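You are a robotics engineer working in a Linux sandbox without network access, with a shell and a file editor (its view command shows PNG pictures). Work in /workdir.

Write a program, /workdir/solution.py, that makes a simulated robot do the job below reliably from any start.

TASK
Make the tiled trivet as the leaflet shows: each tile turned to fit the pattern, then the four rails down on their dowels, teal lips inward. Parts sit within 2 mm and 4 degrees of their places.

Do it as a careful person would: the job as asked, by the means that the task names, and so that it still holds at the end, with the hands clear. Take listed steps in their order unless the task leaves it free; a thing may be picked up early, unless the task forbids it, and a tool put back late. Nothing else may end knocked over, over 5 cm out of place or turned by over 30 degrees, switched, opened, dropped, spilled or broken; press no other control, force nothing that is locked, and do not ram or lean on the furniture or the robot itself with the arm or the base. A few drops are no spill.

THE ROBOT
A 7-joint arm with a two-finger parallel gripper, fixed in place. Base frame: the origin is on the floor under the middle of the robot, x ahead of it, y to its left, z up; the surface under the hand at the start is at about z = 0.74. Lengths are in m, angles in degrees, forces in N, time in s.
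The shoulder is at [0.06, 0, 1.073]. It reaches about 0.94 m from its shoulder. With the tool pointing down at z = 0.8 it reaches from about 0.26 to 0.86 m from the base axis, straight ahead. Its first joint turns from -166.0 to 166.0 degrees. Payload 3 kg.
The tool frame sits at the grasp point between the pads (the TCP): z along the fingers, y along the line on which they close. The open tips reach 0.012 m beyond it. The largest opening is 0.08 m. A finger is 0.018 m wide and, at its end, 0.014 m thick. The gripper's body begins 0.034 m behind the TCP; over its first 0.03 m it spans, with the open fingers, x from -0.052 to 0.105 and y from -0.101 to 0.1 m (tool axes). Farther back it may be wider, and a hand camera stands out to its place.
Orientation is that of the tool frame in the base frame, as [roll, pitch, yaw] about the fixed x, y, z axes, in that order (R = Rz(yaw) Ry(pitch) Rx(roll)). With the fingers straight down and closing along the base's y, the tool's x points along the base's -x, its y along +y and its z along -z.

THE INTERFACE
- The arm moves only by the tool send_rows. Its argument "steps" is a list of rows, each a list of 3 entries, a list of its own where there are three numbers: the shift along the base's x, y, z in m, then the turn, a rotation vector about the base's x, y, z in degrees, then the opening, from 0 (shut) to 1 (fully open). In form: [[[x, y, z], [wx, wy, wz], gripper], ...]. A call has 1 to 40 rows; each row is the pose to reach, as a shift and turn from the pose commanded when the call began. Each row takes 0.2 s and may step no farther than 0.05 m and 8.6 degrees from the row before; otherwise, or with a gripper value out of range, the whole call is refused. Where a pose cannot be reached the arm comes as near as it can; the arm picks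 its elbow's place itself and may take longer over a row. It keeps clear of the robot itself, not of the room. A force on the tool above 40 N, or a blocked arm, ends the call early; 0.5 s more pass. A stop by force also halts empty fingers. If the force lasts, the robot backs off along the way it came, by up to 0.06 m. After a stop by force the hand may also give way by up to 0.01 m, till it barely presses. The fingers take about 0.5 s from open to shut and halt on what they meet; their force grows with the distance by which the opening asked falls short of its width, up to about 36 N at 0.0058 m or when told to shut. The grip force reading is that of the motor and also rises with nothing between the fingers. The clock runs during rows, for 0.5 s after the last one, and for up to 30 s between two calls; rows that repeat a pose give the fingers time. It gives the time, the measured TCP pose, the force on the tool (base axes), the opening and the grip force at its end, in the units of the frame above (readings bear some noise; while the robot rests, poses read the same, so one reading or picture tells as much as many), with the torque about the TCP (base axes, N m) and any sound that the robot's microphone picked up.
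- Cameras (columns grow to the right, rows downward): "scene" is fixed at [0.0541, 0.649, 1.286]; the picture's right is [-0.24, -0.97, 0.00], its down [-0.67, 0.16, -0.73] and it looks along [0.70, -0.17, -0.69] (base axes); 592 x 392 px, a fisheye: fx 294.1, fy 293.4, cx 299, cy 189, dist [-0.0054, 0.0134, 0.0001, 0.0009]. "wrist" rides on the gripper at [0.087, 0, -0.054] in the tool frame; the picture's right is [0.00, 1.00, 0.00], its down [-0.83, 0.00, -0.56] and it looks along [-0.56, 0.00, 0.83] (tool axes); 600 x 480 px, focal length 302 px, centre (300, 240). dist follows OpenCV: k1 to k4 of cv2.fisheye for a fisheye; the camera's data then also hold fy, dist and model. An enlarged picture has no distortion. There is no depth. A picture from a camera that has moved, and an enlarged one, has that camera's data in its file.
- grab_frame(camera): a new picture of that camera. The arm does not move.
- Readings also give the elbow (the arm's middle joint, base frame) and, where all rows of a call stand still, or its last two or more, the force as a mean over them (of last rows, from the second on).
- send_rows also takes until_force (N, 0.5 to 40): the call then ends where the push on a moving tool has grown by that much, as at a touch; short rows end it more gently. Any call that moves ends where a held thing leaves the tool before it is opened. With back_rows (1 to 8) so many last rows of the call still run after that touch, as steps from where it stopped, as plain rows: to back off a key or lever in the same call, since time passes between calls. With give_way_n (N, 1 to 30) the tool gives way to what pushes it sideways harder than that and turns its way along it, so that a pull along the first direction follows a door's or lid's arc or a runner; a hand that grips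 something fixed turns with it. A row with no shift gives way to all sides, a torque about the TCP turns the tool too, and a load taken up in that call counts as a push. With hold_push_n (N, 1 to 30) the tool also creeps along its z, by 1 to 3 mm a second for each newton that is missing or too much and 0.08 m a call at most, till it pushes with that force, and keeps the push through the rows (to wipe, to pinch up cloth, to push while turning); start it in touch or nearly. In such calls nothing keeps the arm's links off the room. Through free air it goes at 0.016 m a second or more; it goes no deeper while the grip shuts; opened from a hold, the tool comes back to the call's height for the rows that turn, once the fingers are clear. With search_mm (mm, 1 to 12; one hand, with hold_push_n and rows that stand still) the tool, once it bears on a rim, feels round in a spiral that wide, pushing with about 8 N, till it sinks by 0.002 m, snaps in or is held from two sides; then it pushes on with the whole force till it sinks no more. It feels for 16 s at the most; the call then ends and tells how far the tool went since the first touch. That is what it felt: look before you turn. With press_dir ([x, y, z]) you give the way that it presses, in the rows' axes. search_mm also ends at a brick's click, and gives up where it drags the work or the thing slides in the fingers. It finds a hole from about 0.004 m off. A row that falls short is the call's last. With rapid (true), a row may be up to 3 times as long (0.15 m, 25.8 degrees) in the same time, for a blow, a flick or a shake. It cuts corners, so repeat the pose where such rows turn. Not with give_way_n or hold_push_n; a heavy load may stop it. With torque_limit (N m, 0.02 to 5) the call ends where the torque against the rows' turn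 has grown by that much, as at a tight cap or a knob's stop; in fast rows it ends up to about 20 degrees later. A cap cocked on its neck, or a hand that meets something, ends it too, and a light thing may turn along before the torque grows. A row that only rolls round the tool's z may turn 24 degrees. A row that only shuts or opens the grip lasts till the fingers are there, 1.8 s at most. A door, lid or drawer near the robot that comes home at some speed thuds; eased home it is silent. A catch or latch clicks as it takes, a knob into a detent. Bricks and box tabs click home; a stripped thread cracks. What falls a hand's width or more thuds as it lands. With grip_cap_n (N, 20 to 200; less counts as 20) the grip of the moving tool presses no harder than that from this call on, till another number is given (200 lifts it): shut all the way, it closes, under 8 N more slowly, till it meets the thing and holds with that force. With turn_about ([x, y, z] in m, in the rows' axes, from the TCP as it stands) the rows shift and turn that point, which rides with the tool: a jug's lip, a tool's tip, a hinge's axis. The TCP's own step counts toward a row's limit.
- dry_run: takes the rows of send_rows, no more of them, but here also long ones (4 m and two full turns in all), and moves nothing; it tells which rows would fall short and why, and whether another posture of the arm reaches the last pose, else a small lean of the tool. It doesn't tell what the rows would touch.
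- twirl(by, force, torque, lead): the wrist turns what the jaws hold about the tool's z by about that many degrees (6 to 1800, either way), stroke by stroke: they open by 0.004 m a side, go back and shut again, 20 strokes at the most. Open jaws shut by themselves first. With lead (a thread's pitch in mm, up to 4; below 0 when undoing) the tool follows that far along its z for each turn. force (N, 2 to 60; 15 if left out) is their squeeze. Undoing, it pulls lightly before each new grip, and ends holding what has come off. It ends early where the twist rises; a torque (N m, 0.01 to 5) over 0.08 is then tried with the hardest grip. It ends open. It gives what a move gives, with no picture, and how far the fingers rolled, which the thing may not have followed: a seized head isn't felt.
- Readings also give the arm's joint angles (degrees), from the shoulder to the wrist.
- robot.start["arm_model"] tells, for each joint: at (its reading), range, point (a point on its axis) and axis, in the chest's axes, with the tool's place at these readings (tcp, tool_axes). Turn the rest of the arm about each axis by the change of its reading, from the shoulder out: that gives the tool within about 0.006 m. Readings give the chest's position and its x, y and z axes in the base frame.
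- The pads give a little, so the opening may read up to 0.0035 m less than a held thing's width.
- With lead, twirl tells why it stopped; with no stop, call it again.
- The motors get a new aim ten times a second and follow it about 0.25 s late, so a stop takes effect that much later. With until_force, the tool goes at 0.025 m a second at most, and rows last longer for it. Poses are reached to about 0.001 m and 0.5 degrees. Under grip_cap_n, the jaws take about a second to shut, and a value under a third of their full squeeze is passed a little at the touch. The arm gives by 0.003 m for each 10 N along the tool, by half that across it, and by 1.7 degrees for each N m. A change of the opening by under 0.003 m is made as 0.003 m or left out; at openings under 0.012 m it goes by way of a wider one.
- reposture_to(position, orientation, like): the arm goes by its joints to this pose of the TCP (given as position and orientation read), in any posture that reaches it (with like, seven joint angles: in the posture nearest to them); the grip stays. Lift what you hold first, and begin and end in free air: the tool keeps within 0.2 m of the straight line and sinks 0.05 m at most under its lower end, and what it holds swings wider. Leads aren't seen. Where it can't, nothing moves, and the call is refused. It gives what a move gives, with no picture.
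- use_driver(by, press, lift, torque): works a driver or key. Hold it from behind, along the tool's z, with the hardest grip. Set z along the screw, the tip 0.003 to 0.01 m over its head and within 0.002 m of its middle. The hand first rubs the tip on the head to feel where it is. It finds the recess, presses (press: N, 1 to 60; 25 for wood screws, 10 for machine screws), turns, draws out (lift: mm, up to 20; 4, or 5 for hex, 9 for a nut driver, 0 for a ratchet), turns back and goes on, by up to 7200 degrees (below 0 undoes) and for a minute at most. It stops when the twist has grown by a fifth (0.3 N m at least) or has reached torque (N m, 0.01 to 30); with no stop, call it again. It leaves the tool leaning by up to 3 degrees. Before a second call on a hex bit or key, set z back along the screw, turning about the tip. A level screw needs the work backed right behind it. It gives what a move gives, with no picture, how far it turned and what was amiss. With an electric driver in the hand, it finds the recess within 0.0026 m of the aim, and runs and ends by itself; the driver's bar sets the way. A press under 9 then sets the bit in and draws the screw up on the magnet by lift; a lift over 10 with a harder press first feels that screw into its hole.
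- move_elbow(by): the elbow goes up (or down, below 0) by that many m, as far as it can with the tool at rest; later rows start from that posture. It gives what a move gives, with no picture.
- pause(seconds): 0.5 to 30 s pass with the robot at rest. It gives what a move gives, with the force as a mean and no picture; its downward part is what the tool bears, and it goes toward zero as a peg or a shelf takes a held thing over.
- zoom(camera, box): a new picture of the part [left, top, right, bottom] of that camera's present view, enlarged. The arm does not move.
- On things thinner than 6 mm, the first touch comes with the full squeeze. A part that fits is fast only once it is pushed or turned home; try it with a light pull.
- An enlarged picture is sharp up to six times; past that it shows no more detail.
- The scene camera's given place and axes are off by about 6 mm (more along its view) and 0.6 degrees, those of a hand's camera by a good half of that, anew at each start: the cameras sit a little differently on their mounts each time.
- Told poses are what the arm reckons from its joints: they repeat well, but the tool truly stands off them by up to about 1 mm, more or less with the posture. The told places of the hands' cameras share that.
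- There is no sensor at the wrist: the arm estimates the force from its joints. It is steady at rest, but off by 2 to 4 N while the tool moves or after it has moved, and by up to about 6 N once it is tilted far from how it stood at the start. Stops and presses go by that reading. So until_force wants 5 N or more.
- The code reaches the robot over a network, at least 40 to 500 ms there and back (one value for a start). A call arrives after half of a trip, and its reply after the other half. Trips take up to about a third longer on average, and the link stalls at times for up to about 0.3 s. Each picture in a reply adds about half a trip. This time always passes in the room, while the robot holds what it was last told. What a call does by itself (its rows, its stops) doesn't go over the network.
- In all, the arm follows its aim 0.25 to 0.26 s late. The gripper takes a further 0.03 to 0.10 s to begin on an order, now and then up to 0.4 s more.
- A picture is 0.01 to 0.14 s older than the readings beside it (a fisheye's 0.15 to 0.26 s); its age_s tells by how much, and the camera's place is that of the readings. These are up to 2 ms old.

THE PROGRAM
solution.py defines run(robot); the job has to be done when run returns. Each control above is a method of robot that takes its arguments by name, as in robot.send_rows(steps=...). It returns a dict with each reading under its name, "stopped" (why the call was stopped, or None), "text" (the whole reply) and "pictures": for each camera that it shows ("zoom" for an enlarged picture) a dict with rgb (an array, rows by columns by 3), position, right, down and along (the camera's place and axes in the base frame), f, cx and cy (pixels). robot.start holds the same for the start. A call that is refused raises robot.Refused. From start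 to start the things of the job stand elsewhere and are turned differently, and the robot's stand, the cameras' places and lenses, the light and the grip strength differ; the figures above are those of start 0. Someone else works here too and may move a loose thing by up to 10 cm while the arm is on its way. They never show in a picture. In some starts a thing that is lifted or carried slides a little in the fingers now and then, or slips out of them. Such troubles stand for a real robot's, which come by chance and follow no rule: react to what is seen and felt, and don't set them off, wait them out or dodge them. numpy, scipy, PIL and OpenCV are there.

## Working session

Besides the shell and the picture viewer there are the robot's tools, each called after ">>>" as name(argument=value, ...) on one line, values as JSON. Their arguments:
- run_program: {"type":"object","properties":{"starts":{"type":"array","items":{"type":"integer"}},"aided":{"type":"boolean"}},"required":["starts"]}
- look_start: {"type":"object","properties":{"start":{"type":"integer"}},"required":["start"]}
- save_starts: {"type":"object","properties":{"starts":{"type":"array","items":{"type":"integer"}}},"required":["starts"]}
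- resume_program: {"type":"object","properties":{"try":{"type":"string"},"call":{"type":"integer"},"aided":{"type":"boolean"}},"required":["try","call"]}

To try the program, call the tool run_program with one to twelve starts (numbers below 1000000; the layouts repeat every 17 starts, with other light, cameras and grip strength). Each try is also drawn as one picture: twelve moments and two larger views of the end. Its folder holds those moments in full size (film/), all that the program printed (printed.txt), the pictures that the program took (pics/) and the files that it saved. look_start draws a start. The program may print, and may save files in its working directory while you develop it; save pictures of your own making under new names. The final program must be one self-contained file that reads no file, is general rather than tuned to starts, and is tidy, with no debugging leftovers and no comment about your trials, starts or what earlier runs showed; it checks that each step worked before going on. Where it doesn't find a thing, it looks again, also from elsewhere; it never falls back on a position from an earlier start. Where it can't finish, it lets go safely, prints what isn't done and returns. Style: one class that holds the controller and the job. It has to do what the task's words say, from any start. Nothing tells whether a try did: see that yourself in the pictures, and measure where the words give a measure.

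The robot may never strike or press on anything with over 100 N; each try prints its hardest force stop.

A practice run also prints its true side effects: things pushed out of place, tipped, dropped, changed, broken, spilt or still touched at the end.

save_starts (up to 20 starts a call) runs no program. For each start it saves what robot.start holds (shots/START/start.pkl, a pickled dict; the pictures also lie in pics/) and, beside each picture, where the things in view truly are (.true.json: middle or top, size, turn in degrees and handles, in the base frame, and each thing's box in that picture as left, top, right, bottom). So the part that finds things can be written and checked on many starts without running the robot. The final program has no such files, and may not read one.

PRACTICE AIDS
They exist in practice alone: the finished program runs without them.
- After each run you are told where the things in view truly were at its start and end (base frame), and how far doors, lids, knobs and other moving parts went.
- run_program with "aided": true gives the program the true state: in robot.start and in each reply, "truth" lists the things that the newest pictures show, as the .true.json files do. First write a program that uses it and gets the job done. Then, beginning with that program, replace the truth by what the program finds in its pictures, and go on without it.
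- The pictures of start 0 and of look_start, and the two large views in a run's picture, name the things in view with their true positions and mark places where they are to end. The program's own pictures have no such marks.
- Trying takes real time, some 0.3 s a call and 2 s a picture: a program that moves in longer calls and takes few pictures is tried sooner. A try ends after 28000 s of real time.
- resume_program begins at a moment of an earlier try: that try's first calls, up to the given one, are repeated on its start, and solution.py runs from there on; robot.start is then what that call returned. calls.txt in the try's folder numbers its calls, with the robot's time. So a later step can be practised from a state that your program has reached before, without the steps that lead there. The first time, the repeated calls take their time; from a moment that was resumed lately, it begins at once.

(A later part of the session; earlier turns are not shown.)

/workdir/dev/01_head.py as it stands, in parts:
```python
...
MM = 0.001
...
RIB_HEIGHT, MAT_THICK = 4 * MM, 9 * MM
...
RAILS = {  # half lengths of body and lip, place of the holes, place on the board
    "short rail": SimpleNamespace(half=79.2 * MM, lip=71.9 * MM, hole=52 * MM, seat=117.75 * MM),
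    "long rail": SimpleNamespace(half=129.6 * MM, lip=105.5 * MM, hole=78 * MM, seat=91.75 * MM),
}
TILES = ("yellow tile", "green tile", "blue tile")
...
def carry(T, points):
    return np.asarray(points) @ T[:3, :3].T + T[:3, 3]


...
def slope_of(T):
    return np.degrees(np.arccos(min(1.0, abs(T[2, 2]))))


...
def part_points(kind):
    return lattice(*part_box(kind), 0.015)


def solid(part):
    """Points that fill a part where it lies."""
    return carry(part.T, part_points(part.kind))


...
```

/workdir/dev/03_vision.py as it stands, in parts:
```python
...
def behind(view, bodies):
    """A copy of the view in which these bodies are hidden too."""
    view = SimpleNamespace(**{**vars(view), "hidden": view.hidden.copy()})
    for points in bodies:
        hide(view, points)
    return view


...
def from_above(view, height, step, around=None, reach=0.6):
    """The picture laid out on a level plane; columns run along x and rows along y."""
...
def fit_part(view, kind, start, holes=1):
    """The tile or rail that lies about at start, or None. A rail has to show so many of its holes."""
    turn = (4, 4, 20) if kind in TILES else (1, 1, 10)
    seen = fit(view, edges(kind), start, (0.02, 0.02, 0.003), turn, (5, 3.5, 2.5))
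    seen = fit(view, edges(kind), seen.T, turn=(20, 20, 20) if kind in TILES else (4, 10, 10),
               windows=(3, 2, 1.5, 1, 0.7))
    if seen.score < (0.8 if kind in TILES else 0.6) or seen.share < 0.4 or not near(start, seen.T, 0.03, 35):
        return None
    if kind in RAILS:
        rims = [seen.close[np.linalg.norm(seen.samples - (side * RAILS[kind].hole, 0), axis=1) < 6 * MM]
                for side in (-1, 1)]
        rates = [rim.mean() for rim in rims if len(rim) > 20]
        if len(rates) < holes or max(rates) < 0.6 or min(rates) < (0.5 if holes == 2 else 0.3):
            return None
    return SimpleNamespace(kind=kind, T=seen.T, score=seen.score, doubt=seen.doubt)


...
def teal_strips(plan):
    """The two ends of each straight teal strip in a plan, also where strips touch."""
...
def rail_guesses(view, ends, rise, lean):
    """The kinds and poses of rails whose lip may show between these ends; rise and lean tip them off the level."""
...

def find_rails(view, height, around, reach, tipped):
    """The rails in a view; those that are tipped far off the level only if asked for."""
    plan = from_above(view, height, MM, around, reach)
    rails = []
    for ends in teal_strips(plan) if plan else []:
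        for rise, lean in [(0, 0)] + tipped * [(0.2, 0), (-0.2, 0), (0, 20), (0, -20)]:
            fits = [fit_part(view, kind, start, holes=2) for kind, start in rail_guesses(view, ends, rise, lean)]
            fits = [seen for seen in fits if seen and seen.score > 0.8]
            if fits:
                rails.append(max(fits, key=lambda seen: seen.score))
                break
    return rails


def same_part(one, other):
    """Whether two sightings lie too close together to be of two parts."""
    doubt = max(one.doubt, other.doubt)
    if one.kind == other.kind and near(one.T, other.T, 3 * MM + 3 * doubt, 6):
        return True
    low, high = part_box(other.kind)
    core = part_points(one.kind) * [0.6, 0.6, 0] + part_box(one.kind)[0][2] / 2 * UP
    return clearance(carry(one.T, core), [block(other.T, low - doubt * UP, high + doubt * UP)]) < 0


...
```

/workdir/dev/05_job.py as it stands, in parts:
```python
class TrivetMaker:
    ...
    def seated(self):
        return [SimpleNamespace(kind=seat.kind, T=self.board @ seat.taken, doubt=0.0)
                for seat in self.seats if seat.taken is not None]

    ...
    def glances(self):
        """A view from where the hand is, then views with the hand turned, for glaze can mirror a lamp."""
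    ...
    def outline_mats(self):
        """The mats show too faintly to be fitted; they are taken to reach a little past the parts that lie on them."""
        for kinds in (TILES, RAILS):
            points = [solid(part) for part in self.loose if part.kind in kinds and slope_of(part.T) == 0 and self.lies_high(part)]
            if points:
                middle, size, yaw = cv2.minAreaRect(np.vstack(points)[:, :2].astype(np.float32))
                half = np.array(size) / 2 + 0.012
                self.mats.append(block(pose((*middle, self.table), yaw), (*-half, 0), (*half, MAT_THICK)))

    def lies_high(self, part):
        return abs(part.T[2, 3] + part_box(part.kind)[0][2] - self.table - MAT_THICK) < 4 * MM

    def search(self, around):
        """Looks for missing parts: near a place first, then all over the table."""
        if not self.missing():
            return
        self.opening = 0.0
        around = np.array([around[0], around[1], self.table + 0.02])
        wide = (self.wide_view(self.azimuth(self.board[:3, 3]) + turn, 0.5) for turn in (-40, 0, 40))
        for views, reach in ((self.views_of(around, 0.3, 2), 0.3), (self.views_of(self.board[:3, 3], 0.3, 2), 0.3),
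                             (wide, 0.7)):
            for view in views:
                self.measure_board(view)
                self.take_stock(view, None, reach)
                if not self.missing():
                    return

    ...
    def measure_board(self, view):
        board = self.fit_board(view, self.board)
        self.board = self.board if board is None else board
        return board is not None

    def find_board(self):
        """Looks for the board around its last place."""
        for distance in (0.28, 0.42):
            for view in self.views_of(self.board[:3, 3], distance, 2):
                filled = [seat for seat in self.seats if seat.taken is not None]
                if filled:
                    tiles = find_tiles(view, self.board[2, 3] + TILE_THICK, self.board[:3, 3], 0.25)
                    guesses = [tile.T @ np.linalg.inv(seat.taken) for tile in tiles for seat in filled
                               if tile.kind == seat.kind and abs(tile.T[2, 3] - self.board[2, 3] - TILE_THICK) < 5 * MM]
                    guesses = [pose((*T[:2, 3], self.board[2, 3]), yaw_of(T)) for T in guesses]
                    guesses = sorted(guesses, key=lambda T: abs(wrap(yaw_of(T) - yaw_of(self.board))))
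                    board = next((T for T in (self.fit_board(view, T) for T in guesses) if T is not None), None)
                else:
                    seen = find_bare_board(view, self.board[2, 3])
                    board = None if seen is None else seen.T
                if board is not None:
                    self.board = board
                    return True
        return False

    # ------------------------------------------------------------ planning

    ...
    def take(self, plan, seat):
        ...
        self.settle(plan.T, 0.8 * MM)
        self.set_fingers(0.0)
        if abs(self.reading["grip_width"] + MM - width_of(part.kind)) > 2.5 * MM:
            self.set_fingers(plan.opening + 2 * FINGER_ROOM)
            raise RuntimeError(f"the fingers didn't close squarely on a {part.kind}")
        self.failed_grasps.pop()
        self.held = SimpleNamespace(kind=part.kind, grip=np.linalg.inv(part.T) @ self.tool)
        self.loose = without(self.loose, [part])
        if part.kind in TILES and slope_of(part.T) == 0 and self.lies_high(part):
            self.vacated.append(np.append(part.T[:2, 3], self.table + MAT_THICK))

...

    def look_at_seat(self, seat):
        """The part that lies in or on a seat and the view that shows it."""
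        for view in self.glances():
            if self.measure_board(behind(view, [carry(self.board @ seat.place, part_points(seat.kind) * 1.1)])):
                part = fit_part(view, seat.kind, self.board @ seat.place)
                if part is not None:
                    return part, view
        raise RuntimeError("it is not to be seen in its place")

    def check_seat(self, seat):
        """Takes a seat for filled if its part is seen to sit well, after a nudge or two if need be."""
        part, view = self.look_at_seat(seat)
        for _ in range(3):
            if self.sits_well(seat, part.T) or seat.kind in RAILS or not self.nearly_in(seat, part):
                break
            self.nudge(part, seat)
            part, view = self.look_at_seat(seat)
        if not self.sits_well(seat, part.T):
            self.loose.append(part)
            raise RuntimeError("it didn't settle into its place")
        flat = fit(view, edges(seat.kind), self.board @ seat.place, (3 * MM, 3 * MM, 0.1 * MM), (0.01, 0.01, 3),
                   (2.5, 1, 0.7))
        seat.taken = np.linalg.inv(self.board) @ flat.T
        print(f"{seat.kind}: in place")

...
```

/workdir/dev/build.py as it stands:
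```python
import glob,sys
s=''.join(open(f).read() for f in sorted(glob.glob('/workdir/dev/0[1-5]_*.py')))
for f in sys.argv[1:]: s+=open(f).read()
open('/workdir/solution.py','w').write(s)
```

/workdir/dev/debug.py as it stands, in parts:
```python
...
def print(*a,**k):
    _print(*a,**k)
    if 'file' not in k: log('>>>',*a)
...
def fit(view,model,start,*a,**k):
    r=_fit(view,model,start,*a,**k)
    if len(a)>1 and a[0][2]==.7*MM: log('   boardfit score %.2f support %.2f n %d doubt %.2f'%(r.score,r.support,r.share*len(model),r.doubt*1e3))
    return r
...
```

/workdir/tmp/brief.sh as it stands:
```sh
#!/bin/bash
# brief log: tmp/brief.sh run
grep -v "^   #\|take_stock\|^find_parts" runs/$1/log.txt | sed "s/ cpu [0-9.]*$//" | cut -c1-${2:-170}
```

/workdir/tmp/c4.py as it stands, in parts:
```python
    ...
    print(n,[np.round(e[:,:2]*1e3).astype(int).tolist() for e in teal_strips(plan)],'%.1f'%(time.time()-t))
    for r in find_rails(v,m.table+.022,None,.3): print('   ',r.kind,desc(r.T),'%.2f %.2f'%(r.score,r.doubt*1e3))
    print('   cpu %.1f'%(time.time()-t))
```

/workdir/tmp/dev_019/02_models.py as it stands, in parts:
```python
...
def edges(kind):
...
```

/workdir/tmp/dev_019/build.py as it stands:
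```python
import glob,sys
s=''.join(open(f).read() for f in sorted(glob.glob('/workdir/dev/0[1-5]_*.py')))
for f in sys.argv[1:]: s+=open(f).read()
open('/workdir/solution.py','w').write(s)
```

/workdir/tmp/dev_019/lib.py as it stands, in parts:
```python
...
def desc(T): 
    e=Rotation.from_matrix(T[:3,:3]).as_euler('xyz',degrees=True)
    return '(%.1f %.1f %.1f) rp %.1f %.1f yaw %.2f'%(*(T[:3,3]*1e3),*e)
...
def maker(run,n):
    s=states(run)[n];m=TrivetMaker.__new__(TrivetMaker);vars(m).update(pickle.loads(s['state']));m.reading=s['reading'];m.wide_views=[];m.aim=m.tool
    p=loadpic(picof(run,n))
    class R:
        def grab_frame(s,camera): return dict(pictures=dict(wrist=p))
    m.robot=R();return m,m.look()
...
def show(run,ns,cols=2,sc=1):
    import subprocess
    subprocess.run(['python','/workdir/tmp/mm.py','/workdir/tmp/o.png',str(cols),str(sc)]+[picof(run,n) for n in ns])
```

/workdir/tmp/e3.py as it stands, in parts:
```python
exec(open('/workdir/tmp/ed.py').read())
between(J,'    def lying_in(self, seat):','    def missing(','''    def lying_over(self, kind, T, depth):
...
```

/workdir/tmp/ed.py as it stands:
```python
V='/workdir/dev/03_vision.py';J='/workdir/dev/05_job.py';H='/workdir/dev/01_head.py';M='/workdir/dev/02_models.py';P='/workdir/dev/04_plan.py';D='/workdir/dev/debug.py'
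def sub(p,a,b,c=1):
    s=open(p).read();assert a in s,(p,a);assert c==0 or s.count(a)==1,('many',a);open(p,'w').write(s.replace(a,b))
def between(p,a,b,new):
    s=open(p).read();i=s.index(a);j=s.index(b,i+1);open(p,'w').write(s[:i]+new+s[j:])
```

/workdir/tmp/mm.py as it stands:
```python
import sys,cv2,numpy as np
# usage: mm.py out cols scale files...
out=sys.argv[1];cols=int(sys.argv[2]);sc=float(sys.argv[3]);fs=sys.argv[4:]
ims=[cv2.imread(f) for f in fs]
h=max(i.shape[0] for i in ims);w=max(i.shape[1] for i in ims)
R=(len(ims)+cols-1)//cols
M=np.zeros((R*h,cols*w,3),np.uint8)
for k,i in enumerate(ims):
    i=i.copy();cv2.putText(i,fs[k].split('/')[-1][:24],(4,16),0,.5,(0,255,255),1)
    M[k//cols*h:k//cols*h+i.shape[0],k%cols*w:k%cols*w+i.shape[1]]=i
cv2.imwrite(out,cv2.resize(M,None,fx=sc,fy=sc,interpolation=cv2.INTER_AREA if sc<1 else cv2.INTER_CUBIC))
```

```bash
cd /workdir; L=runs/021_start51/log.txt; a=$(grep -n "INJECTED SLIP at row 4 of 11" $L | tail -1 | cut -d: -f1); sed -n "$a,+95p" $L | grep -v boardfit | cut -c1-175 | sed 's/ q\[[^]]*\]//' | head -90
```

```text
INJECTED SLIP at row 4 of 11
   #385 t904 send_rows n6 d[125.3 -78.7  33.3] w[0.  0.  1.7] g0.44  -> [339.  675.6 804.5] F[-0.1, -0.1, -0.7] w0.0351  
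   #386 t905 send_rows n1 d[0. 0. 0.] w[0 0 0] g0.00  -> [338.5 675.4 804.1] F[0.1, -0.3, 0.1] w0.0000  
>>> short rail: the short rail slipped out of the fingers
   #387 t907 send_rows n1 d[0. 0. 0.] w[0 0 0] g1.00  -> [338.5 675.4 804. ] F[0.4, -0.3, 0.2] w0.0800  
   #388 t909 send_rows n7 d[ 10.6  25.7 165.5] w[12.6 -8.3 22.2] g0.00  -> [349.3 701.8 969.9] F[0.8, 1.0, 0.1] w0.0000  
   #389 grab_frame
measure_board (True, '(545.3 516.4 760.0 | 0.0 0.0 135.00)') cpu 0.1
take_stock (3, 3) cpu 6.5
   #390 t920 send_rows n14 d[ 14.8 -36.7  -0.1] w[ -0.1   0.  -89.9] g0.00  -> [363.7 665.1 969. ] F[0.5, -0.3, 0.2] w0.0000  
   #391 grab_frame
measure_board (True, '(545.7 516.0 760.0 | 0.0 0.0 134.93)') cpu 0.1
take_stock (3, 3) cpu 5.0
   #392 t928 send_rows n9 d[ 201.2 -167.4    0.4] w[ -0.1   0.2 -20.7] g0.00  -> [565.3 497.3 970.4] F[0.2, 0.4, 1.0] w0.0000  
   #393 grab_frame
measure_board (True, '(545.6 515.3 760.3 | 0.0 0.0 135.01)') cpu 0.0
take_stock (3, 0) cpu 2.9
   #394 t934 send_rows n14 d[-1.1 39.5 -0.4] w[-0.  -0.2 90. ] g0.00  -> [564.6 536.7 970.2] F[0.3, 0.9, 0.9] w0.0000  
   #395 grab_frame
measure_board (True, '(545.5 516.1 760.2 | 0.0 0.0 135.09)') cpu 0.0
take_stock (3, 2) cpu 2.8
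   #396 t943 send_rows n23 d[  -5.9 -350.4  205.6] w[   1.7    2.5 -161.3] g0.00  -> [ 558.3  186.4 1175.4] F[0.7, -0.1, 0.0] w0.0000  
   #397 t946 send_rows n9 d[  -2.  -127.5   74.8] w[  0.5  -0.8 -58.6] g0.00  -> [ 556.7   58.8 1250.4] F[0.4, -1.5, 0.3] w0.0000  
   #398 grab_frame
measure_board (True, '(544.8 515.9 760.1 | 0.0 0.0 135.07)') cpu 0.1
take_stock (3, 0) cpu 7.4
   #399 t956 send_rows n11 d[-154.3  305.3   -0. ] w[-0.   0.  39.9] g0.00  -> [ 401.8  364.3 1249.9] F[-0.3, -1.3, 0.2] w0.0000  
   #400 grab_frame
measure_board (True, '(545.2 515.6 760.4 | 0.0 0.0 135.08)') cpu 0.1
take_stock (3, 3) cpu 8.9
   #401 t969 send_rows n11 d[-313.6  135.1    0.3] w[ 0.1 -0.  39.9] g0.00  -> [  88.2  499.1 1250.6] F[1.4, -0.3, 0.4] w0.0000  
   #402 grab_frame
measure_board (True, '(546.3 516.3 760.9 | 0.0 0.0 135.06)') cpu 0.1
take_stock (3, 3) cpu 7.0
choose ('short rail', '(294.0 669.3 764.0 | 0.0 0.0 -136.81)', 'grip', '(0.0 3.4 7.3 | y180 s0)', 'cost 0.6 q [70. 52.  0. 86. -0. 43. 27.]') cpu 0.0
   #403 t980 send_rows n15 d[ 208.   167.8 -441. ] w[ 11.   -5.1 -43.3] g0.48  -> [296.2 667.  809. ] F[0.8, 0.1, -0.1] w0.0391  
   #404 grab_frame
take_stock (3, 2) cpu 2.0
   #405 t984 send_rows n3 d[ -0.7  -0.2 -26.4] w[ 0.2 -0.   0. ] g0.48  -> [295.8 667.2 783.9] F[0.2, -0.1, 3.0] w0.0389  
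   #406 t985 send_rows n2 d[-0.2 -0.5 -1.1] w[-0.6 -0.1  0. ] g0.48  -> [295.6 666.7 783. ] F[0.9, -0.6, 2.5] w0.0389  
   #407 t986 send_rows n8 d[  0.    0.  -12.1] w[ 0.2 -0.   0. ] g0.48 {'until_force': 7} -> [295.3 666.7 782.3] F[-0.5, -0.5, 1.1] w0.0391 stop
>>> short rail: a finger met something beside a short rail
   #408 t987 send_rows n2 d[ 0.   0.  12.1] w[0. 0. 0.] g0.48  -> [295.3 666.6 794. ] F[-0.1, 0.5, 0.4] w0.0391  
   #409 t990 send_rows n8 d[-25.1 -12.  175.3] w[ -8.1  12.3 -17.6] g0.00  -> [270.4 654.3 970.3] F[-0.6, -0.9, -0.4] w0.0000  
   #410 grab_frame
measure_board (True, '(545.0 515.8 760.8 | 0.0 0.0 135.01)') cpu 0.1
take_stock (3, 3) cpu 3.5
   #411 t997 send_rows n14 d[ 37.  -12.8  -0.2] w[-0.1  0.3 90.1] g0.00  -> [307.3 642.  969.3] F[0.4, -0.2, 0.8] w0.0000  
   #412 grab_frame
measure_board (True, '(545.6 515.9 760.8 | 0.0 0.0 135.07)') cpu 0.0
take_stock (4, 4) cpu 2.7
   #413 t1002 send_rows n5 d[-16.   31.8 -91.1] w[ 0.  -0.2  0.2] g0.00  -> [291.9 673.4 878.9] F[0.9, -1.2, 0.2] w0.0000  
   #414 grab_frame
take_stock (4, 4) cpu 2.2
   #415 t1008 send_rows n13 d[-2.7 -6.1 -0.4] w[ 0.   0.1 89.9] g0.00  -> [289.  667.5 878.8] F[0.0, 0.6, -0.2] w0.0000  
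   #416 grab_frame
take_stock (4, 3) cpu 3.3
choose ('long rail', '(298.7 751.7 763.8 | 0.0 0.0 44.03)', 'grip', '(50.0 3.4 7.7 | y180 s20)', 'cost 4.2 q [  78.   72.  -11.   53.   -0.   38. -148.]') cpu 6.0
   #417 t1015 reposture_to  -> [332.4 788.5 826.8] F[-1.0, -0.2, -0.9] w0.0000  
   #418 t1016 send_rows n2 d[ -0.1   0.4 -17.3] w[ 0.1 -0.1  0. ] g0.48  -> [332.  789.1 809.3] F[-0.5, -0.5, -0.2] w0.0391  
go_by_joints ('(332.3 788.9 809.5 | y-136 s20)', array([  78.,   72.,  -11.,   53.,   -0.,   38., -148.]), np.float64(0.02)) cpu 0.1
   #419 grab_frame
take_stock (4, 1) cpu 1.5
   #420 t1019 send_rows n3 d[ -0.2  -0.2 -26.7] w[-0.2  0.2 -0.1] g0.48  -> [332.5 788.7 782.3] F[-0.1, 1.4, 0.9] w0.0391  
   #421 t1021 send_rows n7 d[ -0.1   0.  -11.9] w[ 0.1 -0.1 -0. ] g0.48 {'until_force': 7} -> [332.3 788.9 770.9] F[0.8, 0.8, 1.2] w0.039
   #422 t1022 send_rows n1 d[0. 0. 0.] w[0 0 0] g0.00  -> [332.2 788.8 770.8] F[0.3, 0.6, 0.7] w0.0304  
take ('(298.6 751.6 762.8 | 0.0 0.0 43.86)', 'grip', '(50.0 3.5 8.0 | 180.0 -19.8 0.04)') cpu 2.2
free_spot (297.8 421.2 762.7 | y-136 s20) cpu 0.7
   #423 t1026 send_rows n13 d[ -34.5 -367.6   33.9] w[-0.  0.  0.] g0.00  -> [297.  421.3 804.5] F[0.4, 0.2, -0.3] w0.0304  
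   #424 grab_frame
measure_grip (True, '(50.2 3.3 6.7 | -179.3 -19.2 -0.00)') cpu 0.1
take_stock (3, 0) cpu 0.6
free_spot (298.1 421.2 761.4 | y-136 s19) cpu 0.2
   #425 t1029 send_rows n3 d[  0.7  -0.2 -28.9] w[-0.1  0.9  0. ] g0.00  -> [298.1 421.3 775.5] F[-0.6, 0.5, -1.4] w0.0304  
   #426 t1031 send_rows n8 d[  0.   -0.1 -13.5] w[-0.1  0.1  0. ] g0.00 {'until_force': 7} -> [298.4 420.9 762.5] F[0.7, -0.1, 0.9] w0.03
release at (-105.8 -200.4 -19.4 | -0.2 0.2 88.58)
   #427 t1033 send_rows n1 d[0. 0. 0.] w[0 0 0] g0.48  -> [298.3 420.9 762.5] F[0.3, -0.2, 0.8] w0.0384  
   #428 t1034 send_rows n3 d[-0.2  0.2 37.1] w[ 0.1 -0.   0.1] g0.48  -> [298.1 420.7 799.2] F[0.3, 0.5, 0.4] w0.0384  
choose ('short rail', '(286.6 704.6 765.1 | 1.8 2.8 -137.48)', 'grip', '(-50.0 3.4 7.3 | y-0 s4)', 'cost 9.9 q [  75.   69.   -7.   53.   -0.   59. -150.]') cpu 0.3
   #429 t1037 send_rows n9 d[ 27.2 314.8  13.6] w[-15.8   7.6  -2.4] g0.48  -> [325.6 735.6 812.4] F[0.9, 0.0, 0.4] w0.0384  
```

```bash
cd /workdir; cat > tmp/c2.py <<'E'
exec(open('/workdir/dev/lib.py').read())
show(sys.argv[1],list(map(int,sys.argv[2:])),2,1)
E
python tmp/c2.py 021_start51 389 391 404 412
```

```text
(no output)
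```

View /workdir/tmp/o.png

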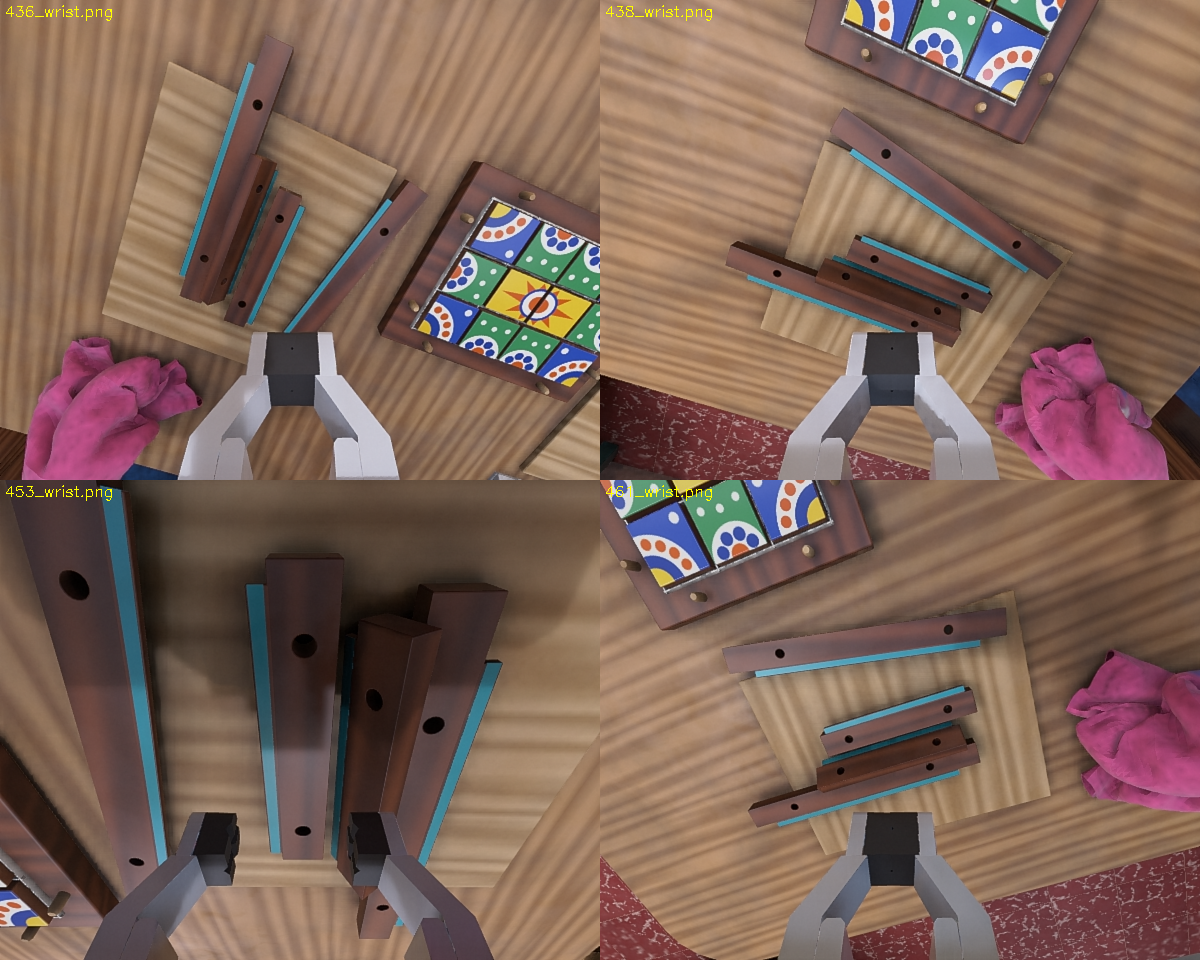

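```bash
cd /workdir; cat > tmp/c7.py <<'E'
exec(open('/workdir/dev/lib.py').read())
run=sys.argv[1]
for n in map(int,sys.argv[2:]):
    m,v=maker(run,n);t=time.time()
    plan=from_above(v,m.table+.022,MM,None,.3)
    print(n)
    for ends in teal_strips(plan):
        print('  strip',np.round(ends[:,:2]*1e3).astype(int).tolist())
        for rise,lean in [(0,0),(0,20),(0,-20),(0,40),(0,-40),(0,-55)]:
            fits=[f for f in (fit_part(v,k,s,2) for k,s in rail_guesses(v,ends,rise,lean)) if f]
            if fits:
                r=max(fits,key=lambda f:f.score);print('      ',lean,r.kind,desc(r.T),'%.2f %.2f'%(r.score,r.doubt*1e3))
E
python tmp/c7.py 021_start51 389 391 402 404 412 414 416
```

```text
389
  strip [[293, 587], [436, 681]]
  strip [[252, 608], [356, 707]]
       0 short rail (292.7 668.9 761.2) rp 0.7 -1.1 yaw -136.84 0.95 1.91
       20 short rail (293.9 670.3 765.9) rp 15.2 1.0 yaw -136.72 0.89 3.32
       -20 short rail (296.3 672.8 774.9) rp -15.9 4.6 yaw -136.35 0.86 4.94
  strip [[249, 651], [347, 747]]
       -55 short rail (288.6 703.1 766.1) rp -56.3 -0.5 yaw -135.76 0.75 1.65
  strip [[212, 688], [363, 836]]
       0 long rail (299.3 751.0 763.2) rp -0.7 0.4 yaw 44.40 0.97 0.87
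391
  strip [[259, 565], [436, 682]]
       0 long rail (356.4 610.2 763.1) rp -0.7 0.2 yaw 33.34 0.99 0.85
       20 long rail (356.3 610.2 762.9) rp 14.7 0.2 yaw 33.31 0.90 0.76
  strip [[251, 608], [357, 708]]
       0 short rail (294.0 669.3 764.1) rp -0.2 0.4 yaw -136.82 1.00 1.69
       -55 short rail (311.2 650.9 779.2) rp -50.4 -1.7 yaw 42.66 0.63 2.11
  strip [[249, 648], [349, 743]]
       -55 short rail (289.4 702.8 767.4) rp -56.6 0.5 yaw -135.94 0.77 1.41
  strip [[252, 727], [363, 836]]
       0 long rail (299.7 750.6 763.7) rp -1.1 -0.0 yaw 44.34 0.99 0.53
402
  strip [[263, 567], [395, 654]]
       0 long rail (360.5 612.9 756.2) rp -0.0 -1.5 yaw 33.28 0.94 5.72
       20 long rail (353.4 608.0 771.3) rp 15.2 0.8 yaw 33.31 0.92 8.42
       -20 long rail (353.4 608.3 770.9) rp -17.0 0.9 yaw 33.32 0.90 10.71
       -40 long rail (342.6 634.2 778.1) rp -37.5 -1.3 yaw -146.63 0.80 10.45
404
  strip [[260, 564], [402, 658]]
       0 long rail (355.8 610.0 764.0) rp -0.1 -0.1 yaw 33.31 0.97 0.32
  strip [[252, 609], [358, 709]]
       0 short rail (293.3 669.2 763.5) rp -0.3 0.3 yaw -136.67 0.88 0.27
  strip [[244, 645], [337, 736]]
  strip [[212, 689], [296, 771]]
412
  strip [[259, 565], [436, 682]]
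       0 long rail (356.4 609.9 764.1) rp -1.0 0.1 yaw 33.31 0.98 0.51
       20 long rail (356.5 610.0 764.6) rp 14.2 0.8 yaw 33.37 0.91 0.57
  strip [[251, 608], [357, 708]]
       0 short rail (293.7 668.9 764.1) rp 0.5 0.2 yaw -136.71 1.00 0.90
       -20 short rail (292.8 669.7 762.5) rp -20.7 2.0 yaw -137.24 0.66 1.35
       -55 short rail (309.5 652.2 777.5) rp -55.2 0.3 yaw 43.29 0.62 1.35
  strip [[246, 645], [346, 742]]
       -40 short rail (287.7 704.3 766.8) rp -46.5 1.6 yaw -136.89 0.74 1.33
       -55 short rail (288.4 703.5 768.4) rp -54.9 -0.6 yaw -135.92 0.95 1.24
  strip [[211, 691], [363, 837]]
       0 long rail (298.8 751.0 764.6) rp -1.1 0.1 yaw 43.96 0.99 1.02
414
  strip [[258, 564], [437, 681]]
       0 long rail (356.2 609.9 763.9) rp 0.5 0.1 yaw 33.29 0.94 0.21
  strip [[251, 608], [357, 708]]
       0 short rail (293.4 668.8 763.9) rp 0.4 0.2 yaw -136.71 0.99 0.35
       -20 short rail (292.6 669.1 762.8) rp -20.5 2.4 yaw -137.25 0.76 0.49
  strip [[245, 645], [346, 742]]
       -40 short rail (287.4 704.1 766.6) rp -50.1 1.6 yaw -136.77 0.90 0.76
       -55 short rail (288.1 703.5 768.1) rp -53.4 -0.4 yaw -135.88 0.93 0.53
416
  strip [[258, 564], [437, 681]]
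       0 long rail (356.2 610.1 763.6) rp -0.2 -0.1 yaw 33.29 0.98 0.35
  strip [[251, 608], [357, 707]]
       0 short rail (293.7 669.3 763.6) rp 2.6 0.3 yaw -136.74 1.00 0.68
       20 short rail (293.8 669.2 764.9) rp 7.4 1.7 yaw -136.85 0.98 0.68
  strip [[247, 649], [347, 745]]
       -40 short rail (288.1 704.1 767.8) rp -51.0 0.2 yaw -136.21 0.79 0.47
       -55 short rail (288.2 703.9 767.9) rp -53.6 0.6 yaw -136.29 0.87 0.40
  strip [[211, 690], [363, 837]]
       0 long rail (298.7 751.7 763.8) rp -0.6 0.2 yaw 44.03 0.99 0.43
```

```bash
cd /workdir; cat > tmp/e4.py <<'E'
exec(open('/workdir/tmp/ed.py').read())
between(V,'def find_rails(','def same_part(','''def find_rails(view, height, around, reach, tipped):
    """The rails in a view; those that are tipped far off the level only if asked for."""
    plan = from_above(view, height, MM, around, reach)
    rails = []
    for ends in teal_strips(plan) if plan else []:
        fits = []
        for rise, lean in [(0, 0)] + tipped * [(0.2, 0), (-0.2, 0), (0, 25), (0, -25), (0, 50), (0, -50)]:
            if not any(seen.score > 0.9 for seen in fits):
                fits += filter(None, (fit_part(view, *guess, holes=2) for guess in rail_guesses(view, ends, rise, lean)))
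        rails += sorted((seen for seen in fits if seen.score > 0.8), key=lambda seen: seen.score)[-1:]
    return rails


''')
sub(V,'''    if seen.score < (0.8 if kind in TILES else 0.6) or''','''    if kind in RAILS and 0.5 < seen.score < 0.9:
        rolled = fit(view, edges(kind), seen.T, turn=(20, 10, 10), windows=(2, 1.5, 1, 0.7))
        seen = rolled if rolled.score > seen.score + 0.07 else seen
    if seen.score < (0.8 if kind in TILES else 0.6) or''')
sub(J,'''                if board is not None:
                    self.board = board
                    return True
''','''                if board is not None:
                    self.board = board
                    self.loose = [part for part in self.loose
                                  if not any(same_part(part, other) for other in self.seated())]
                    return True
''')
between(J,'    def look_at_seat(','    def check_seat(','''    def look_at_seat(self, seat):
        """The part that lies in or on a seat and the view that shows it."""
        for view in self.glances():
            if self.measure_board(behind(view, [carry(self.board @ seat.place, part_points(seat.kind) * 1.1)])):
                part = fit_part(view, seat.kind, self.board @ seat.place)
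                if part is not None:
                    return part, view
        self.find_board()
        raise RuntimeError("it is not to be seen in its place")

''')
sub(J,'''            points = [solid(part) for part in self.loose if part.kind in kinds and slope_of(part.T) == 0 and self.lies_high(part)]
''','''            points = [solid(part) for part in self.loose if part.kind in kinds and self.lies_on_mat(part)]
''')
between(J,'    def lies_high(','    def search(','''    def lies_on_mat(self, part):
        return slope_of(part.T) == 0 and abs(solid(part)[:, 2].min() - self.table - MAT_THICK) < 4 * MM

''')
sub(J,'if part.kind in TILES and slope_of(part.T) == 0 and self.lies_high(part):','if part.kind in TILES and self.lies_on_mat(part):')
E
python tmp/e4.py; sed -i 's/find_rails(v,m.table+.022,None,.3)/find_rails(v,m.table+.022,None,.3,True)/' tmp/c4.py; python tmp/c4.py 021_start51 389 391 412 414 416;  python tmp/c4.py 019_start60 287 289 291 297 299 313 | grep -v "^[0-9]"
```

```text
389 [[[293, 587], [436, 681]], [[252, 608], [356, 707]], [[249, 651], [347, 747]], [[212, 688], [363, 836]]] 0.2
    short rail (292.7 668.9 761.2) rp 0.7 -1.1 yaw -136.84 0.95 1.91
    long rail (299.3 751.0 763.2) rp -0.7 0.4 yaw 44.40 0.97 0.87
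   cpu 7.2
391 [[[259, 565], [436, 682]], [[251, 608], [357, 708]], [[249, 648], [349, 743]], [[252, 727], [363, 836]]] 0.2
    long rail (356.4 610.2 763.1) rp -0.7 0.2 yaw 33.34 0.99 0.85
    short rail (294.0 669.3 764.1) rp -0.2 0.4 yaw -136.82 1.00 1.69
    long rail (299.7 750.6 763.7) rp -1.1 -0.0 yaw 44.34 0.99 0.53
   cpu 2.9
412 [[[259, 565], [436, 682]], [[251, 608], [357, 708]], [[246, 645], [346, 742]], [[211, 691], [363, 837]]] 0.2
    long rail (356.4 609.9 764.1) rp -1.0 0.1 yaw 33.31 0.98 0.51
    short rail (293.7 668.9 764.1) rp 0.5 0.2 yaw -136.71 1.00 0.90
    short rail (288.2 703.7 768.1) rp -53.8 -0.3 yaw -136.06 0.94 1.30
    long rail (298.8 751.0 764.6) rp -1.1 0.1 yaw 43.96 0.99 1.02
   cpu 2.1
414 [[[258, 564], [437, 681]], [[251, 608], [357, 708]], [[245, 645], [346, 742]]] 0.1
    long rail (356.2 609.9 763.9) rp 0.5 0.1 yaw 33.29 0.94 0.21
    short rail (293.4 668.8 763.9) rp 0.4 0.2 yaw -136.71 0.99 0.35
    short rail (288.1 703.6 768.1) rp -53.1 -0.3 yaw -135.92 0.93 0.55
   cpu 1.9
416 [[[258, 564], [437, 681]], [[251, 608], [357, 707]], [[247, 649], [347, 745]], [[211, 690], [363, 837]]] 0.2
    long rail (356.2 610.1 763.6) rp -0.2 -0.1 yaw 33.29 0.98 0.35
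    short rail (293.7 669.3 763.6) rp 2.6 0.3 yaw -136.74 1.00 0.68
    short rail (288.2 704.0 767.8) rp -53.2 0.4 yaw -136.23 0.87 0.41
    long rail (298.7 751.7 763.8) rp -0.6 0.2 yaw 44.03 0.99 0.43
   cpu 2.0
    short rail (440.6 578.0 782.3) rp -0.2 7.6 yaw 147.77 0.99 1.80
   cpu 2.2
    short rail (441.2 578.3 782.7) rp 1.8 7.8 yaw 147.56 0.95 1.54
    long rail (320.8 662.4 763.9) rp 0.4 0.4 yaw -132.67 1.00 0.90
   cpu 1.3
    short rail (441.9 578.2 784.3) rp 1.5 8.4 yaw 147.77 1.00 2.51
   cpu 5.6
    short rail (442.9 583.3 771.1) rp -0.6 3.9 yaw 149.91 0.99 7.46
    long rail (319.4 663.0 759.4) rp 0.3 0.6 yaw -132.77 1.00 8.28
   cpu 2.2
   cpu 3.8
   cpu 3.3
```

```bash
cd /workdir; python dev/build.py dev/debug.py; python -c "import solution"; rm -f log.txt
```

```text
(no output)
```

>>> run_program(starts=[57,58,59,61])

```text
start 57: the program ran to its end; ended at 638 s after 319 calls; force stops 0; side effects: none; picture: runs/022_start57/film.png
truly, at the start (base frame, m): blue tile middle [0.493, -0.383, 0.754], turned 2.0 degrees; green tile middle [0.649, -0.305, 0.754], turned 0.0 degrees; green tile middle [0.649, -0.227, 0.754], turned 177.0 degrees; blue tile middle [0.576, -0.201, 0.754], turned -19.0 degrees; green tile middle [0.742, -0.405, 0.754], turned -117.0 degrees; yellow tile middle [0.571, -0.383, 0.754], turned -2.0 degrees; yellow tile middle [0.649, -0.383, 0.754], turned 88.0 degrees; green tile middle [0.727, -0.305, 0.754], turned -2.0 degrees; blue tile middle [0.571, -0.305, 0.754], turned 93.0 degrees; green tile middle [0.497, -0.24, 0.754], turned 80.0 degrees; green tile middle [0.759, -0.238, 0.754], turned -79.0 degrees; blue tile middle [0.493, -0.305, 0.754], turned -178.0 degrees; long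 rail middle [0.659, 0.198, 0.756], turned -166.0 degrees; long rail middle [0.63, 0.314, 0.756], turned -166.0 degrees; short rail middle [0.644, 0.256, 0.756], turned -166.0 degrees; short rail middle [0.616, 0.372, 0.756], turned -166.0 degrees
truly, at the end (base frame, m): blue tile middle [0.752, 0.058, 0.765], turned 180.0 degrees; green tile middle [0.7, 0.058, 0.765], turned 180.0 degrees; green tile middle [0.648, -0.046, 0.765], turned -90.0 degrees; blue tile middle [0.648, -0.098, 0.765], turned 0.0 degrees; green tile middle [0.752, -0.046, 0.765], turned 90.0 degrees; yellow tile middle [0.7, 0.006, 0.765], turned 180.0 degrees; yellow tile middle [0.7, -0.046, 0.765], turned 0.0 degrees; green tile middle [0.7, -0.098, 0.765], turned 0.0 degrees; blue tile middle [0.752, -0.098, 0.765], turned 90.0 degrees; green tile middle [0.752, 0.006, 0.765], turned 90.0 degrees; green tile middle [0.648, 0.006, 0.765], turned -90.0 degrees; blue tile middle [0.648, 0.058, 0.765], turned -90.0 degrees; long rail middle [0.612, -0.02, 0.767], turned -90.0 degrees; long rail middle [0.789, -0.02, 0.767], turned 90.0 degrees; short rail middle [0.7, -0.134, 0.767], turned 0.0 degrees; short rail middle [0.7, 0.095, 0.767], turned -180.0 degrees
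yellow tile: in place
yellow tile: in place
green tile: in place
green tile: in place
green tile: in place
green tile: in place
green tile: in place
green tile: in place
blue tile: the blue tile slipped out of the fingers
blue tile: in place
blue tile: in place
blue tile: in place
blue tile: in place
short rail: the short rail slipped out of the fingers
short rail: in place
short rail: in place
long rail: in place
long rail: in place
The trivet is made.

start 58: the program ran to its end; ended at 1364 s after 286 calls; force stops 0; side effects: none; picture: runs/022_start58/film.png
truly, at the start (base frame, m): blue tile middle [0.493, -0.383, 0.754], turned 2.0 degrees; green tile middle [0.649, -0.305, 0.754], turned 0.0 degrees; green tile middle [0.649, -0.227, 0.754], turned 177.0 degrees; blue tile middle [0.577, -0.205, 0.754], turned 85.0 degrees; green tile middle [0.763, -0.43, 0.752], turned -134.0 degrees; yellow tile middle [0.571, -0.383, 0.754], turned -2.0 degrees; yellow tile middle [0.649, -0.383, 0.754], turned 88.0 degrees; green tile middle [0.727, -0.305, 0.754], turned -2.0 degrees; blue tile middle [0.571, -0.305, 0.754], turned 93.0 degrees; green tile middle [0.493, -0.211, 0.754], turned 58.0 degrees; green tile middle [0.727, -0.227, 0.754], turned -177.0 degrees; blue tile middle [0.48, -0.319, 0.754], turned -95.0 degrees; long rail middle [0.644, 0.194, 0.756], turned -173.0 degrees; long rail middle [0.63, 0.314, 0.756], turned -173.0 degrees; short rail middle [0.637, 0.254, 0.756], turned -173.0 degrees; short rail middle [0.624, 0.373, 0.756], turned -173.0 degrees
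truly, at the end (base frame, m): blue tile middle [0.493, -0.383, 0.754], turned 2.0 degrees; green tile middle [0.649, -0.305, 0.754], turned 0.0 degrees; green tile middle [0.649, -0.227, 0.754], turned 177.0 degrees; blue tile middle [0.577, -0.205, 0.754], turned 85.0 degrees; green tile middle [0.763, -0.43, 0.751], turned -135.0 degrees; yellow tile middle [0.571, -0.383, 0.754], turned -2.0 degrees; yellow tile middle [0.649, -0.386, 0.754], turned 87.0 degrees; green tile middle [0.727, -0.305, 0.754], turned -2.0 degrees; blue tile middle [0.571, -0.305, 0.754], turned 93.0 degrees; green tile middle [0.493, -0.211, 0.754], turned 58.0 degrees; green tile middle [0.727, -0.227, 0.754], turned -177.0 degrees; blue tile middle [0.48, -0.319, 0.754], turned -95.0 degrees; long rail middle [0.644, 0.194, 0.756], turned -173.0 degrees; long rail middle [0.63, 0.314, 0.756], turned -173.0 degrees; short rail middle [0.637, 0.254, 0.756], turned -173.0 degrees; short rail middle [0.624, 0.373, 0.756], turned -173.0 degrees
Stopped: a yellow tile could not be put in its place. Not in place: yellow tile, yellow tile, green tile, green tile, green tile, green tile, green tile, green tile, blue tile, blue tile, blue tile, blue tile, short rail, short rail, long rail, long rail

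start 59: the program ran to its end; ended at 543 s after 316 calls; force stops 0; side effects: none; picture: runs/022_start59/film.png
truly, at the start (base frame, m): blue tile middle [0.508, -0.377, 0.752], turned -102.0 degrees; green tile middle [0.649, -0.255, 0.754], turned 0.0 degrees; green tile middle [0.649, -0.177, 0.754], turned 177.0 degrees; blue tile middle [0.571, -0.177, 0.754], turned 179.0 degrees; green tile middle [0.85, -0.179, 0.745], turned -180.0 degrees; yellow tile middle [0.577, -0.357, 0.754], turned 170.0 degrees; yellow tile middle [0.649, -0.333, 0.754], turned 88.0 degrees; green tile middle [0.727, -0.255, 0.754], turned -2.0 degrees; blue tile middle [0.571, -0.255, 0.754], turned 93.0 degrees; green tile middle [0.493, -0.177, 0.754], turned 88.0 degrees; green tile middle [0.747, -0.153, 0.754], turned -7.0 degrees; blue tile middle [0.494, -0.285, 0.754], turned -77.0 degrees; long rail middle [0.638, 0.235, 0.756], turned 3.0 degrees; long rail middle [0.651, 0.37, 0.756], turned -177.0 degrees; short rail middle [0.653, 0.309, 0.756], turned -177.0 degrees; short rail middle [0.723, 0.44, 0.756], turned -171.0 degrees
truly, at the end (base frame, m): blue tile middle [0.752, 0.108, 0.765], turned -180.0 degrees; green tile middle [0.7, 0.108, 0.765], turned 180.0 degrees; green tile middle [0.648, 0.003, 0.765], turned -90.0 degrees; blue tile middle [0.648, -0.048, 0.765], turned 0.0 degrees; green tile middle [0.752, 0.056, 0.765], turned 90.0 degrees; yellow tile middle [0.7, 0.056, 0.765], turned 180.0 degrees; yellow tile middle [0.7, 0.004, 0.765], turned 0.0 degrees; green tile middle [0.701, -0.048, 0.765], turned 0.0 degrees; blue tile middle [0.648, 0.108, 0.765], turned -90.0 degrees; green tile middle [0.648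, 0.055, 0.765], turned -90.0 degrees; green tile middle [0.752, 0.004, 0.765], turned 90.0 degrees; blue tile middle [0.752, -0.048, 0.765], turned 90.0 degrees; long rail middle [0.789, 0.03, 0.767], turned 90.0 degrees; long rail middle [0.612, 0.03, 0.767], turned -90.0 degrees; short rail middle [0.7, 0.144, 0.767], turned 180.0 degrees; short rail middle [0.7, -0.085, 0.767], turned 0.0 degrees
yellow tile: in place
yellow tile: in place
green tile: in place
green tile: in place
green tile: the green tile slipped out of the fingers
green tile: in place
green tile: in place
green tile: in place
green tile: in place
blue tile: in place
blue tile: the blue tile slipped out of the fingers
blue tile: in place
blue tile: in place
blue tile: in place
short rail: in place
short rail: in place
long rail: in place
long rail: in place
The trivet is made.

start 61: the program ran to its end; ended at 917 s after 580 calls; force stops 0; side effects: none; picture: runs/022_start61/film.png
truly, at the start (base frame, m): blue tile middle [0.627, 0.143, 0.754], turned 47.0 degrees; green tile middle [0.683, 0.308, 0.754], turned 45.0 degrees; green tile middle [0.628, 0.364, 0.754], turned -138.0 degrees; blue tile middle [0.572, 0.309, 0.754], turned -136.0 degrees; green tile middle [0.833, 0.271, 0.751], turned -25.0 degrees; yellow tile middle [0.682, 0.198, 0.754], turned 43.0 degrees; yellow tile middle [0.738, 0.253, 0.754], turned 132.0 degrees; green tile middle [0.738, 0.363, 0.754], turned 42.0 degrees; blue tile middle [0.627, 0.253, 0.754], turned 137.0 degrees; green tile middle [0.517, 0.254, 0.754], turned 133.0 degrees; green tile middle [0.666, 0.419, 0.754], turned 145.0 degrees; blue tile middle [0.572, 0.199, 0.754], turned -133.0 degrees; long rail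 middle [0.369, 0.704, 0.756], turned 66.0 degrees; long rail middle [0.241, 0.737, 0.756], turned -122.0 degrees; short rail middle [0.292, 0.705, 0.756], turned -122.0 degrees; short rail middle [0.19, 0.768, 0.756], turned -122.0 degrees
truly, at the end (base frame, m): green tile middle [0.683, 0.308, 0.754], turned 45.0 degrees; green tile middle [0.628, 0.364, 0.754], turned -138.0 degrees; blue tile middle [0.572, 0.309, 0.754], turned -136.0 degrees; yellow tile middle [0.533, 0.528, 0.767], turned 45.0 degrees; yellow tile middle [0.738, 0.253, 0.754], turned 132.0 degrees; green tile middle [0.738, 0.363, 0.754], turned 42.0 degrees; blue tile middle [0.627, 0.253, 0.754], turned 137.0 degrees; green tile middle [0.517, 0.254, 0.754], turned 133.0 degrees; green tile middle [0.666, 0.419, 0.754], turned 145.0 degrees; blue tile middle [0.572, 0.199, 0.754], turned -133.0 degrees; long rail middle [0.369, 0.704, 0.756], turned 66.0 degrees; long rail middle [0.241, 0.737, 0.756], turned -122.0 degrees; short rail middle [0.292, 0.705, 0.756], turned -122.0 degrees; short rail middle [0.19, 0.768, 0.756], turned -122.0 degrees; trivet base middle [0.509, 0.552, 0.756], turned 135.0 degrees; tile board middle [0.655, 0.281, 0.744], turned 135.0 degrees
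yellow tile: the part doesn't come into line
yellow tile: the part doesn't come into line
yellow tile: the part doesn't come into line
yellow tile: the part in the fingers or the board can't be made out
yellow tile: the part doesn't come into line
yellow tile: it didn't settle into its place
yellow tile: the part in the fingers or the board can't be made out
yellow tile: the part in the fingers or the board can't be made out
yellow tile: the part doesn't come into line
yellow tile: it didn't settle into its place
Stopped: a yellow tile could not be put in its place. Not in place: yellow tile, yellow tile, green tile, green tile, green tile, green tile, green tile, green tile, blue tile, blue tile, blue tile, blue tile, short rail, short rail, long rail, long rail
```

```bash
cd /workdir; tmp/brief.sh 022_start58 190 | head -44; cat runs/022_start58/printed.txt | head -12
```

```text
survey ('(689.4 -21.3 760.5 | 0.0 0.0 90.11)', '(442.1 -106.4 740.0 | 0.0 0.0 108.98)')
find_board (True, '(700.8 -24.1 764.4 | -0.0 0.0 90.11)')
calibrate [2.55 3.66 1.22] [0.23 0.06 0.61] (700.1 -20.6 764.4 | 0.0 0.0 89.42) 0.26139301050545355
find_board (True, '(697.2 -18.7 764.8 | 0.0 0.0 90.04)')
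   ROOM arm 106 hand 25
calibrate [2.25 3.94 0.92] [0.22 0.11 0.47] (699.8 -20.8 764.8 | 0.0 0.0 89.59) 0.30102032135042006
   ROOM arm 41 hand 11
   ROOM arm 28 hand -4
go_by_joints ('(699.6 -46.8 796.8 | y-92 s0)', array([ -4.,  39.,  -0., 106.,   0.,  36.,  88.]), np.float64(0.0))
   ROOM arm 19 hand -11
   ROOM arm 31 hand 1
calibrate_camera (array([2.25, 1.33, 4.78]), array([0.22, 0.11, 0.47]), '(699.8 -20.8 760.1 | 0.0 0.0 89.59)')
go_by_joints ('(612.3 -341.5 970.4 | y-78 s15)', array([-52.,  31.,  21.,  91.,   0.,  71.,  46.]), np.float64(0.02))
   boardfit score 0.59 support 0.45 n 17 doubt 1.63
   boardfit score 0.59 support 0.45 n 17 doubt 1.62
measure_board (False, '(699.8 -20.8 760.1 | 0.0 0.0 89.59)')
   boardfit score 0.00 support 0.00 n 0 doubt inf
   boardfit score 0.00 support 0.00 n 0 doubt inf
measure_board (False, '(699.8 -20.8 760.1 | 0.0 0.0 89.59)')
go_by_joints ('(679.5 -39.8 969.4 | y43 s15)', array([ 21.,  26., -25.,  99.,   0.,  68., -46.]), np.float64(0.02))
   boardfit score 0.85 support 0.82 n 239 doubt 0.27
measure_board (True, '(700.0 -20.9 760.3 | 0.0 0.0 89.59)')
   boardfit score 0.94 support 0.93 n 247 doubt 0.26
measure_board (True, '(699.7 -20.7 760.1 | 0.0 0.0 89.61)')
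   boardfit score 0.98 support 0.95 n 153 doubt 0.65
measure_board (True, '(701.4 -21.6 760.1 | 0.0 0.0 89.59)')
   boardfit score 0.92 support 0.86 n 240 doubt 0.61
measure_board (True, '(699.2 -21.8 760.5 | 0.0 0.0 89.52)')
   boardfit score 0.98 support 0.98 n 176 doubt 0.63
measure_board (True, '(697.3 -22.9 760.4 | 0.0 0.0 89.64)')
choose ('yellow tile', '(647.1 -385.6 761.7 | 0.0 0.0 176.97)', 'grip', '(0.0 0.0 7.7 | y90 s20)', 'cost 13.4 q [-50.  59.  19.  74.   0.  60.  54.]')
go_by_joints ('(647.1 -385.6 807.4 | y-93 s20)', array([-50.,  59.,  19.,  74.,   0.,  60.,  54.]), np.float64(0.02))
take ('(648.8 -383.8 759.2 | 0.0 0.0 177.62)', 'grip', '(-0.7 6.9 7.1 | -179.8 -19.7 -89.92)')
free_spot (649.2 -390.8 766.2 | y-92 s20)
measure_grip (True, '(-0.0 7.8 7.0 | -179.8 -20.2 -89.97)')
free_spot (648.5 -391.7 766.1 | y-92 s20)
release at (-46.6 -243.8 -15.5 | -0.1 -0.1 178.07)
choose ('yellow tile', '(648.4 -384.2 759.4 | -0.1 -0.1 177.71)', 'grip', '(0.0 7.0 7.7 | y90 s20)', 'cost 13.0 q [-50.  61.  18.  71.   0.  62.  53.]')
take ('(648.4 -384.4 758.9 | 0.0 0.0 177.69)', 'grip', '(-0.2 7.0 7.7 | 179.8 -19.9 -89.89)')
free_spot (648.3 -391.4 766.8 | y-92 s20)
measure_grip (True, '(0.0 7.2 7.3 | 179.8 -20.3 -89.93)')
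free_spot (648.1 -391.6 766.4 | y-92 s20)
release at (-46.7 -243.9 -15.0 | 0.1 -0.3 178.10)
choose ('yellow tile', '(648.3 -384.2 759.9 | 0.1 -0.3 177.73)', 'grip', '(0.0 7.0 7.7 | y90 s20)', 'cost 13.0 q [-50.  61.  18.  71.   0.  62.  53.]')
Stopped: a yellow tile could not be put in its place. Not in place: yellow tile, yellow tile, green tile, green tile, green tile, green tile, green tile, green tile, blue tile, blue tile, blue tile, blue tile, short rail, short rail, long rail, long rail
```

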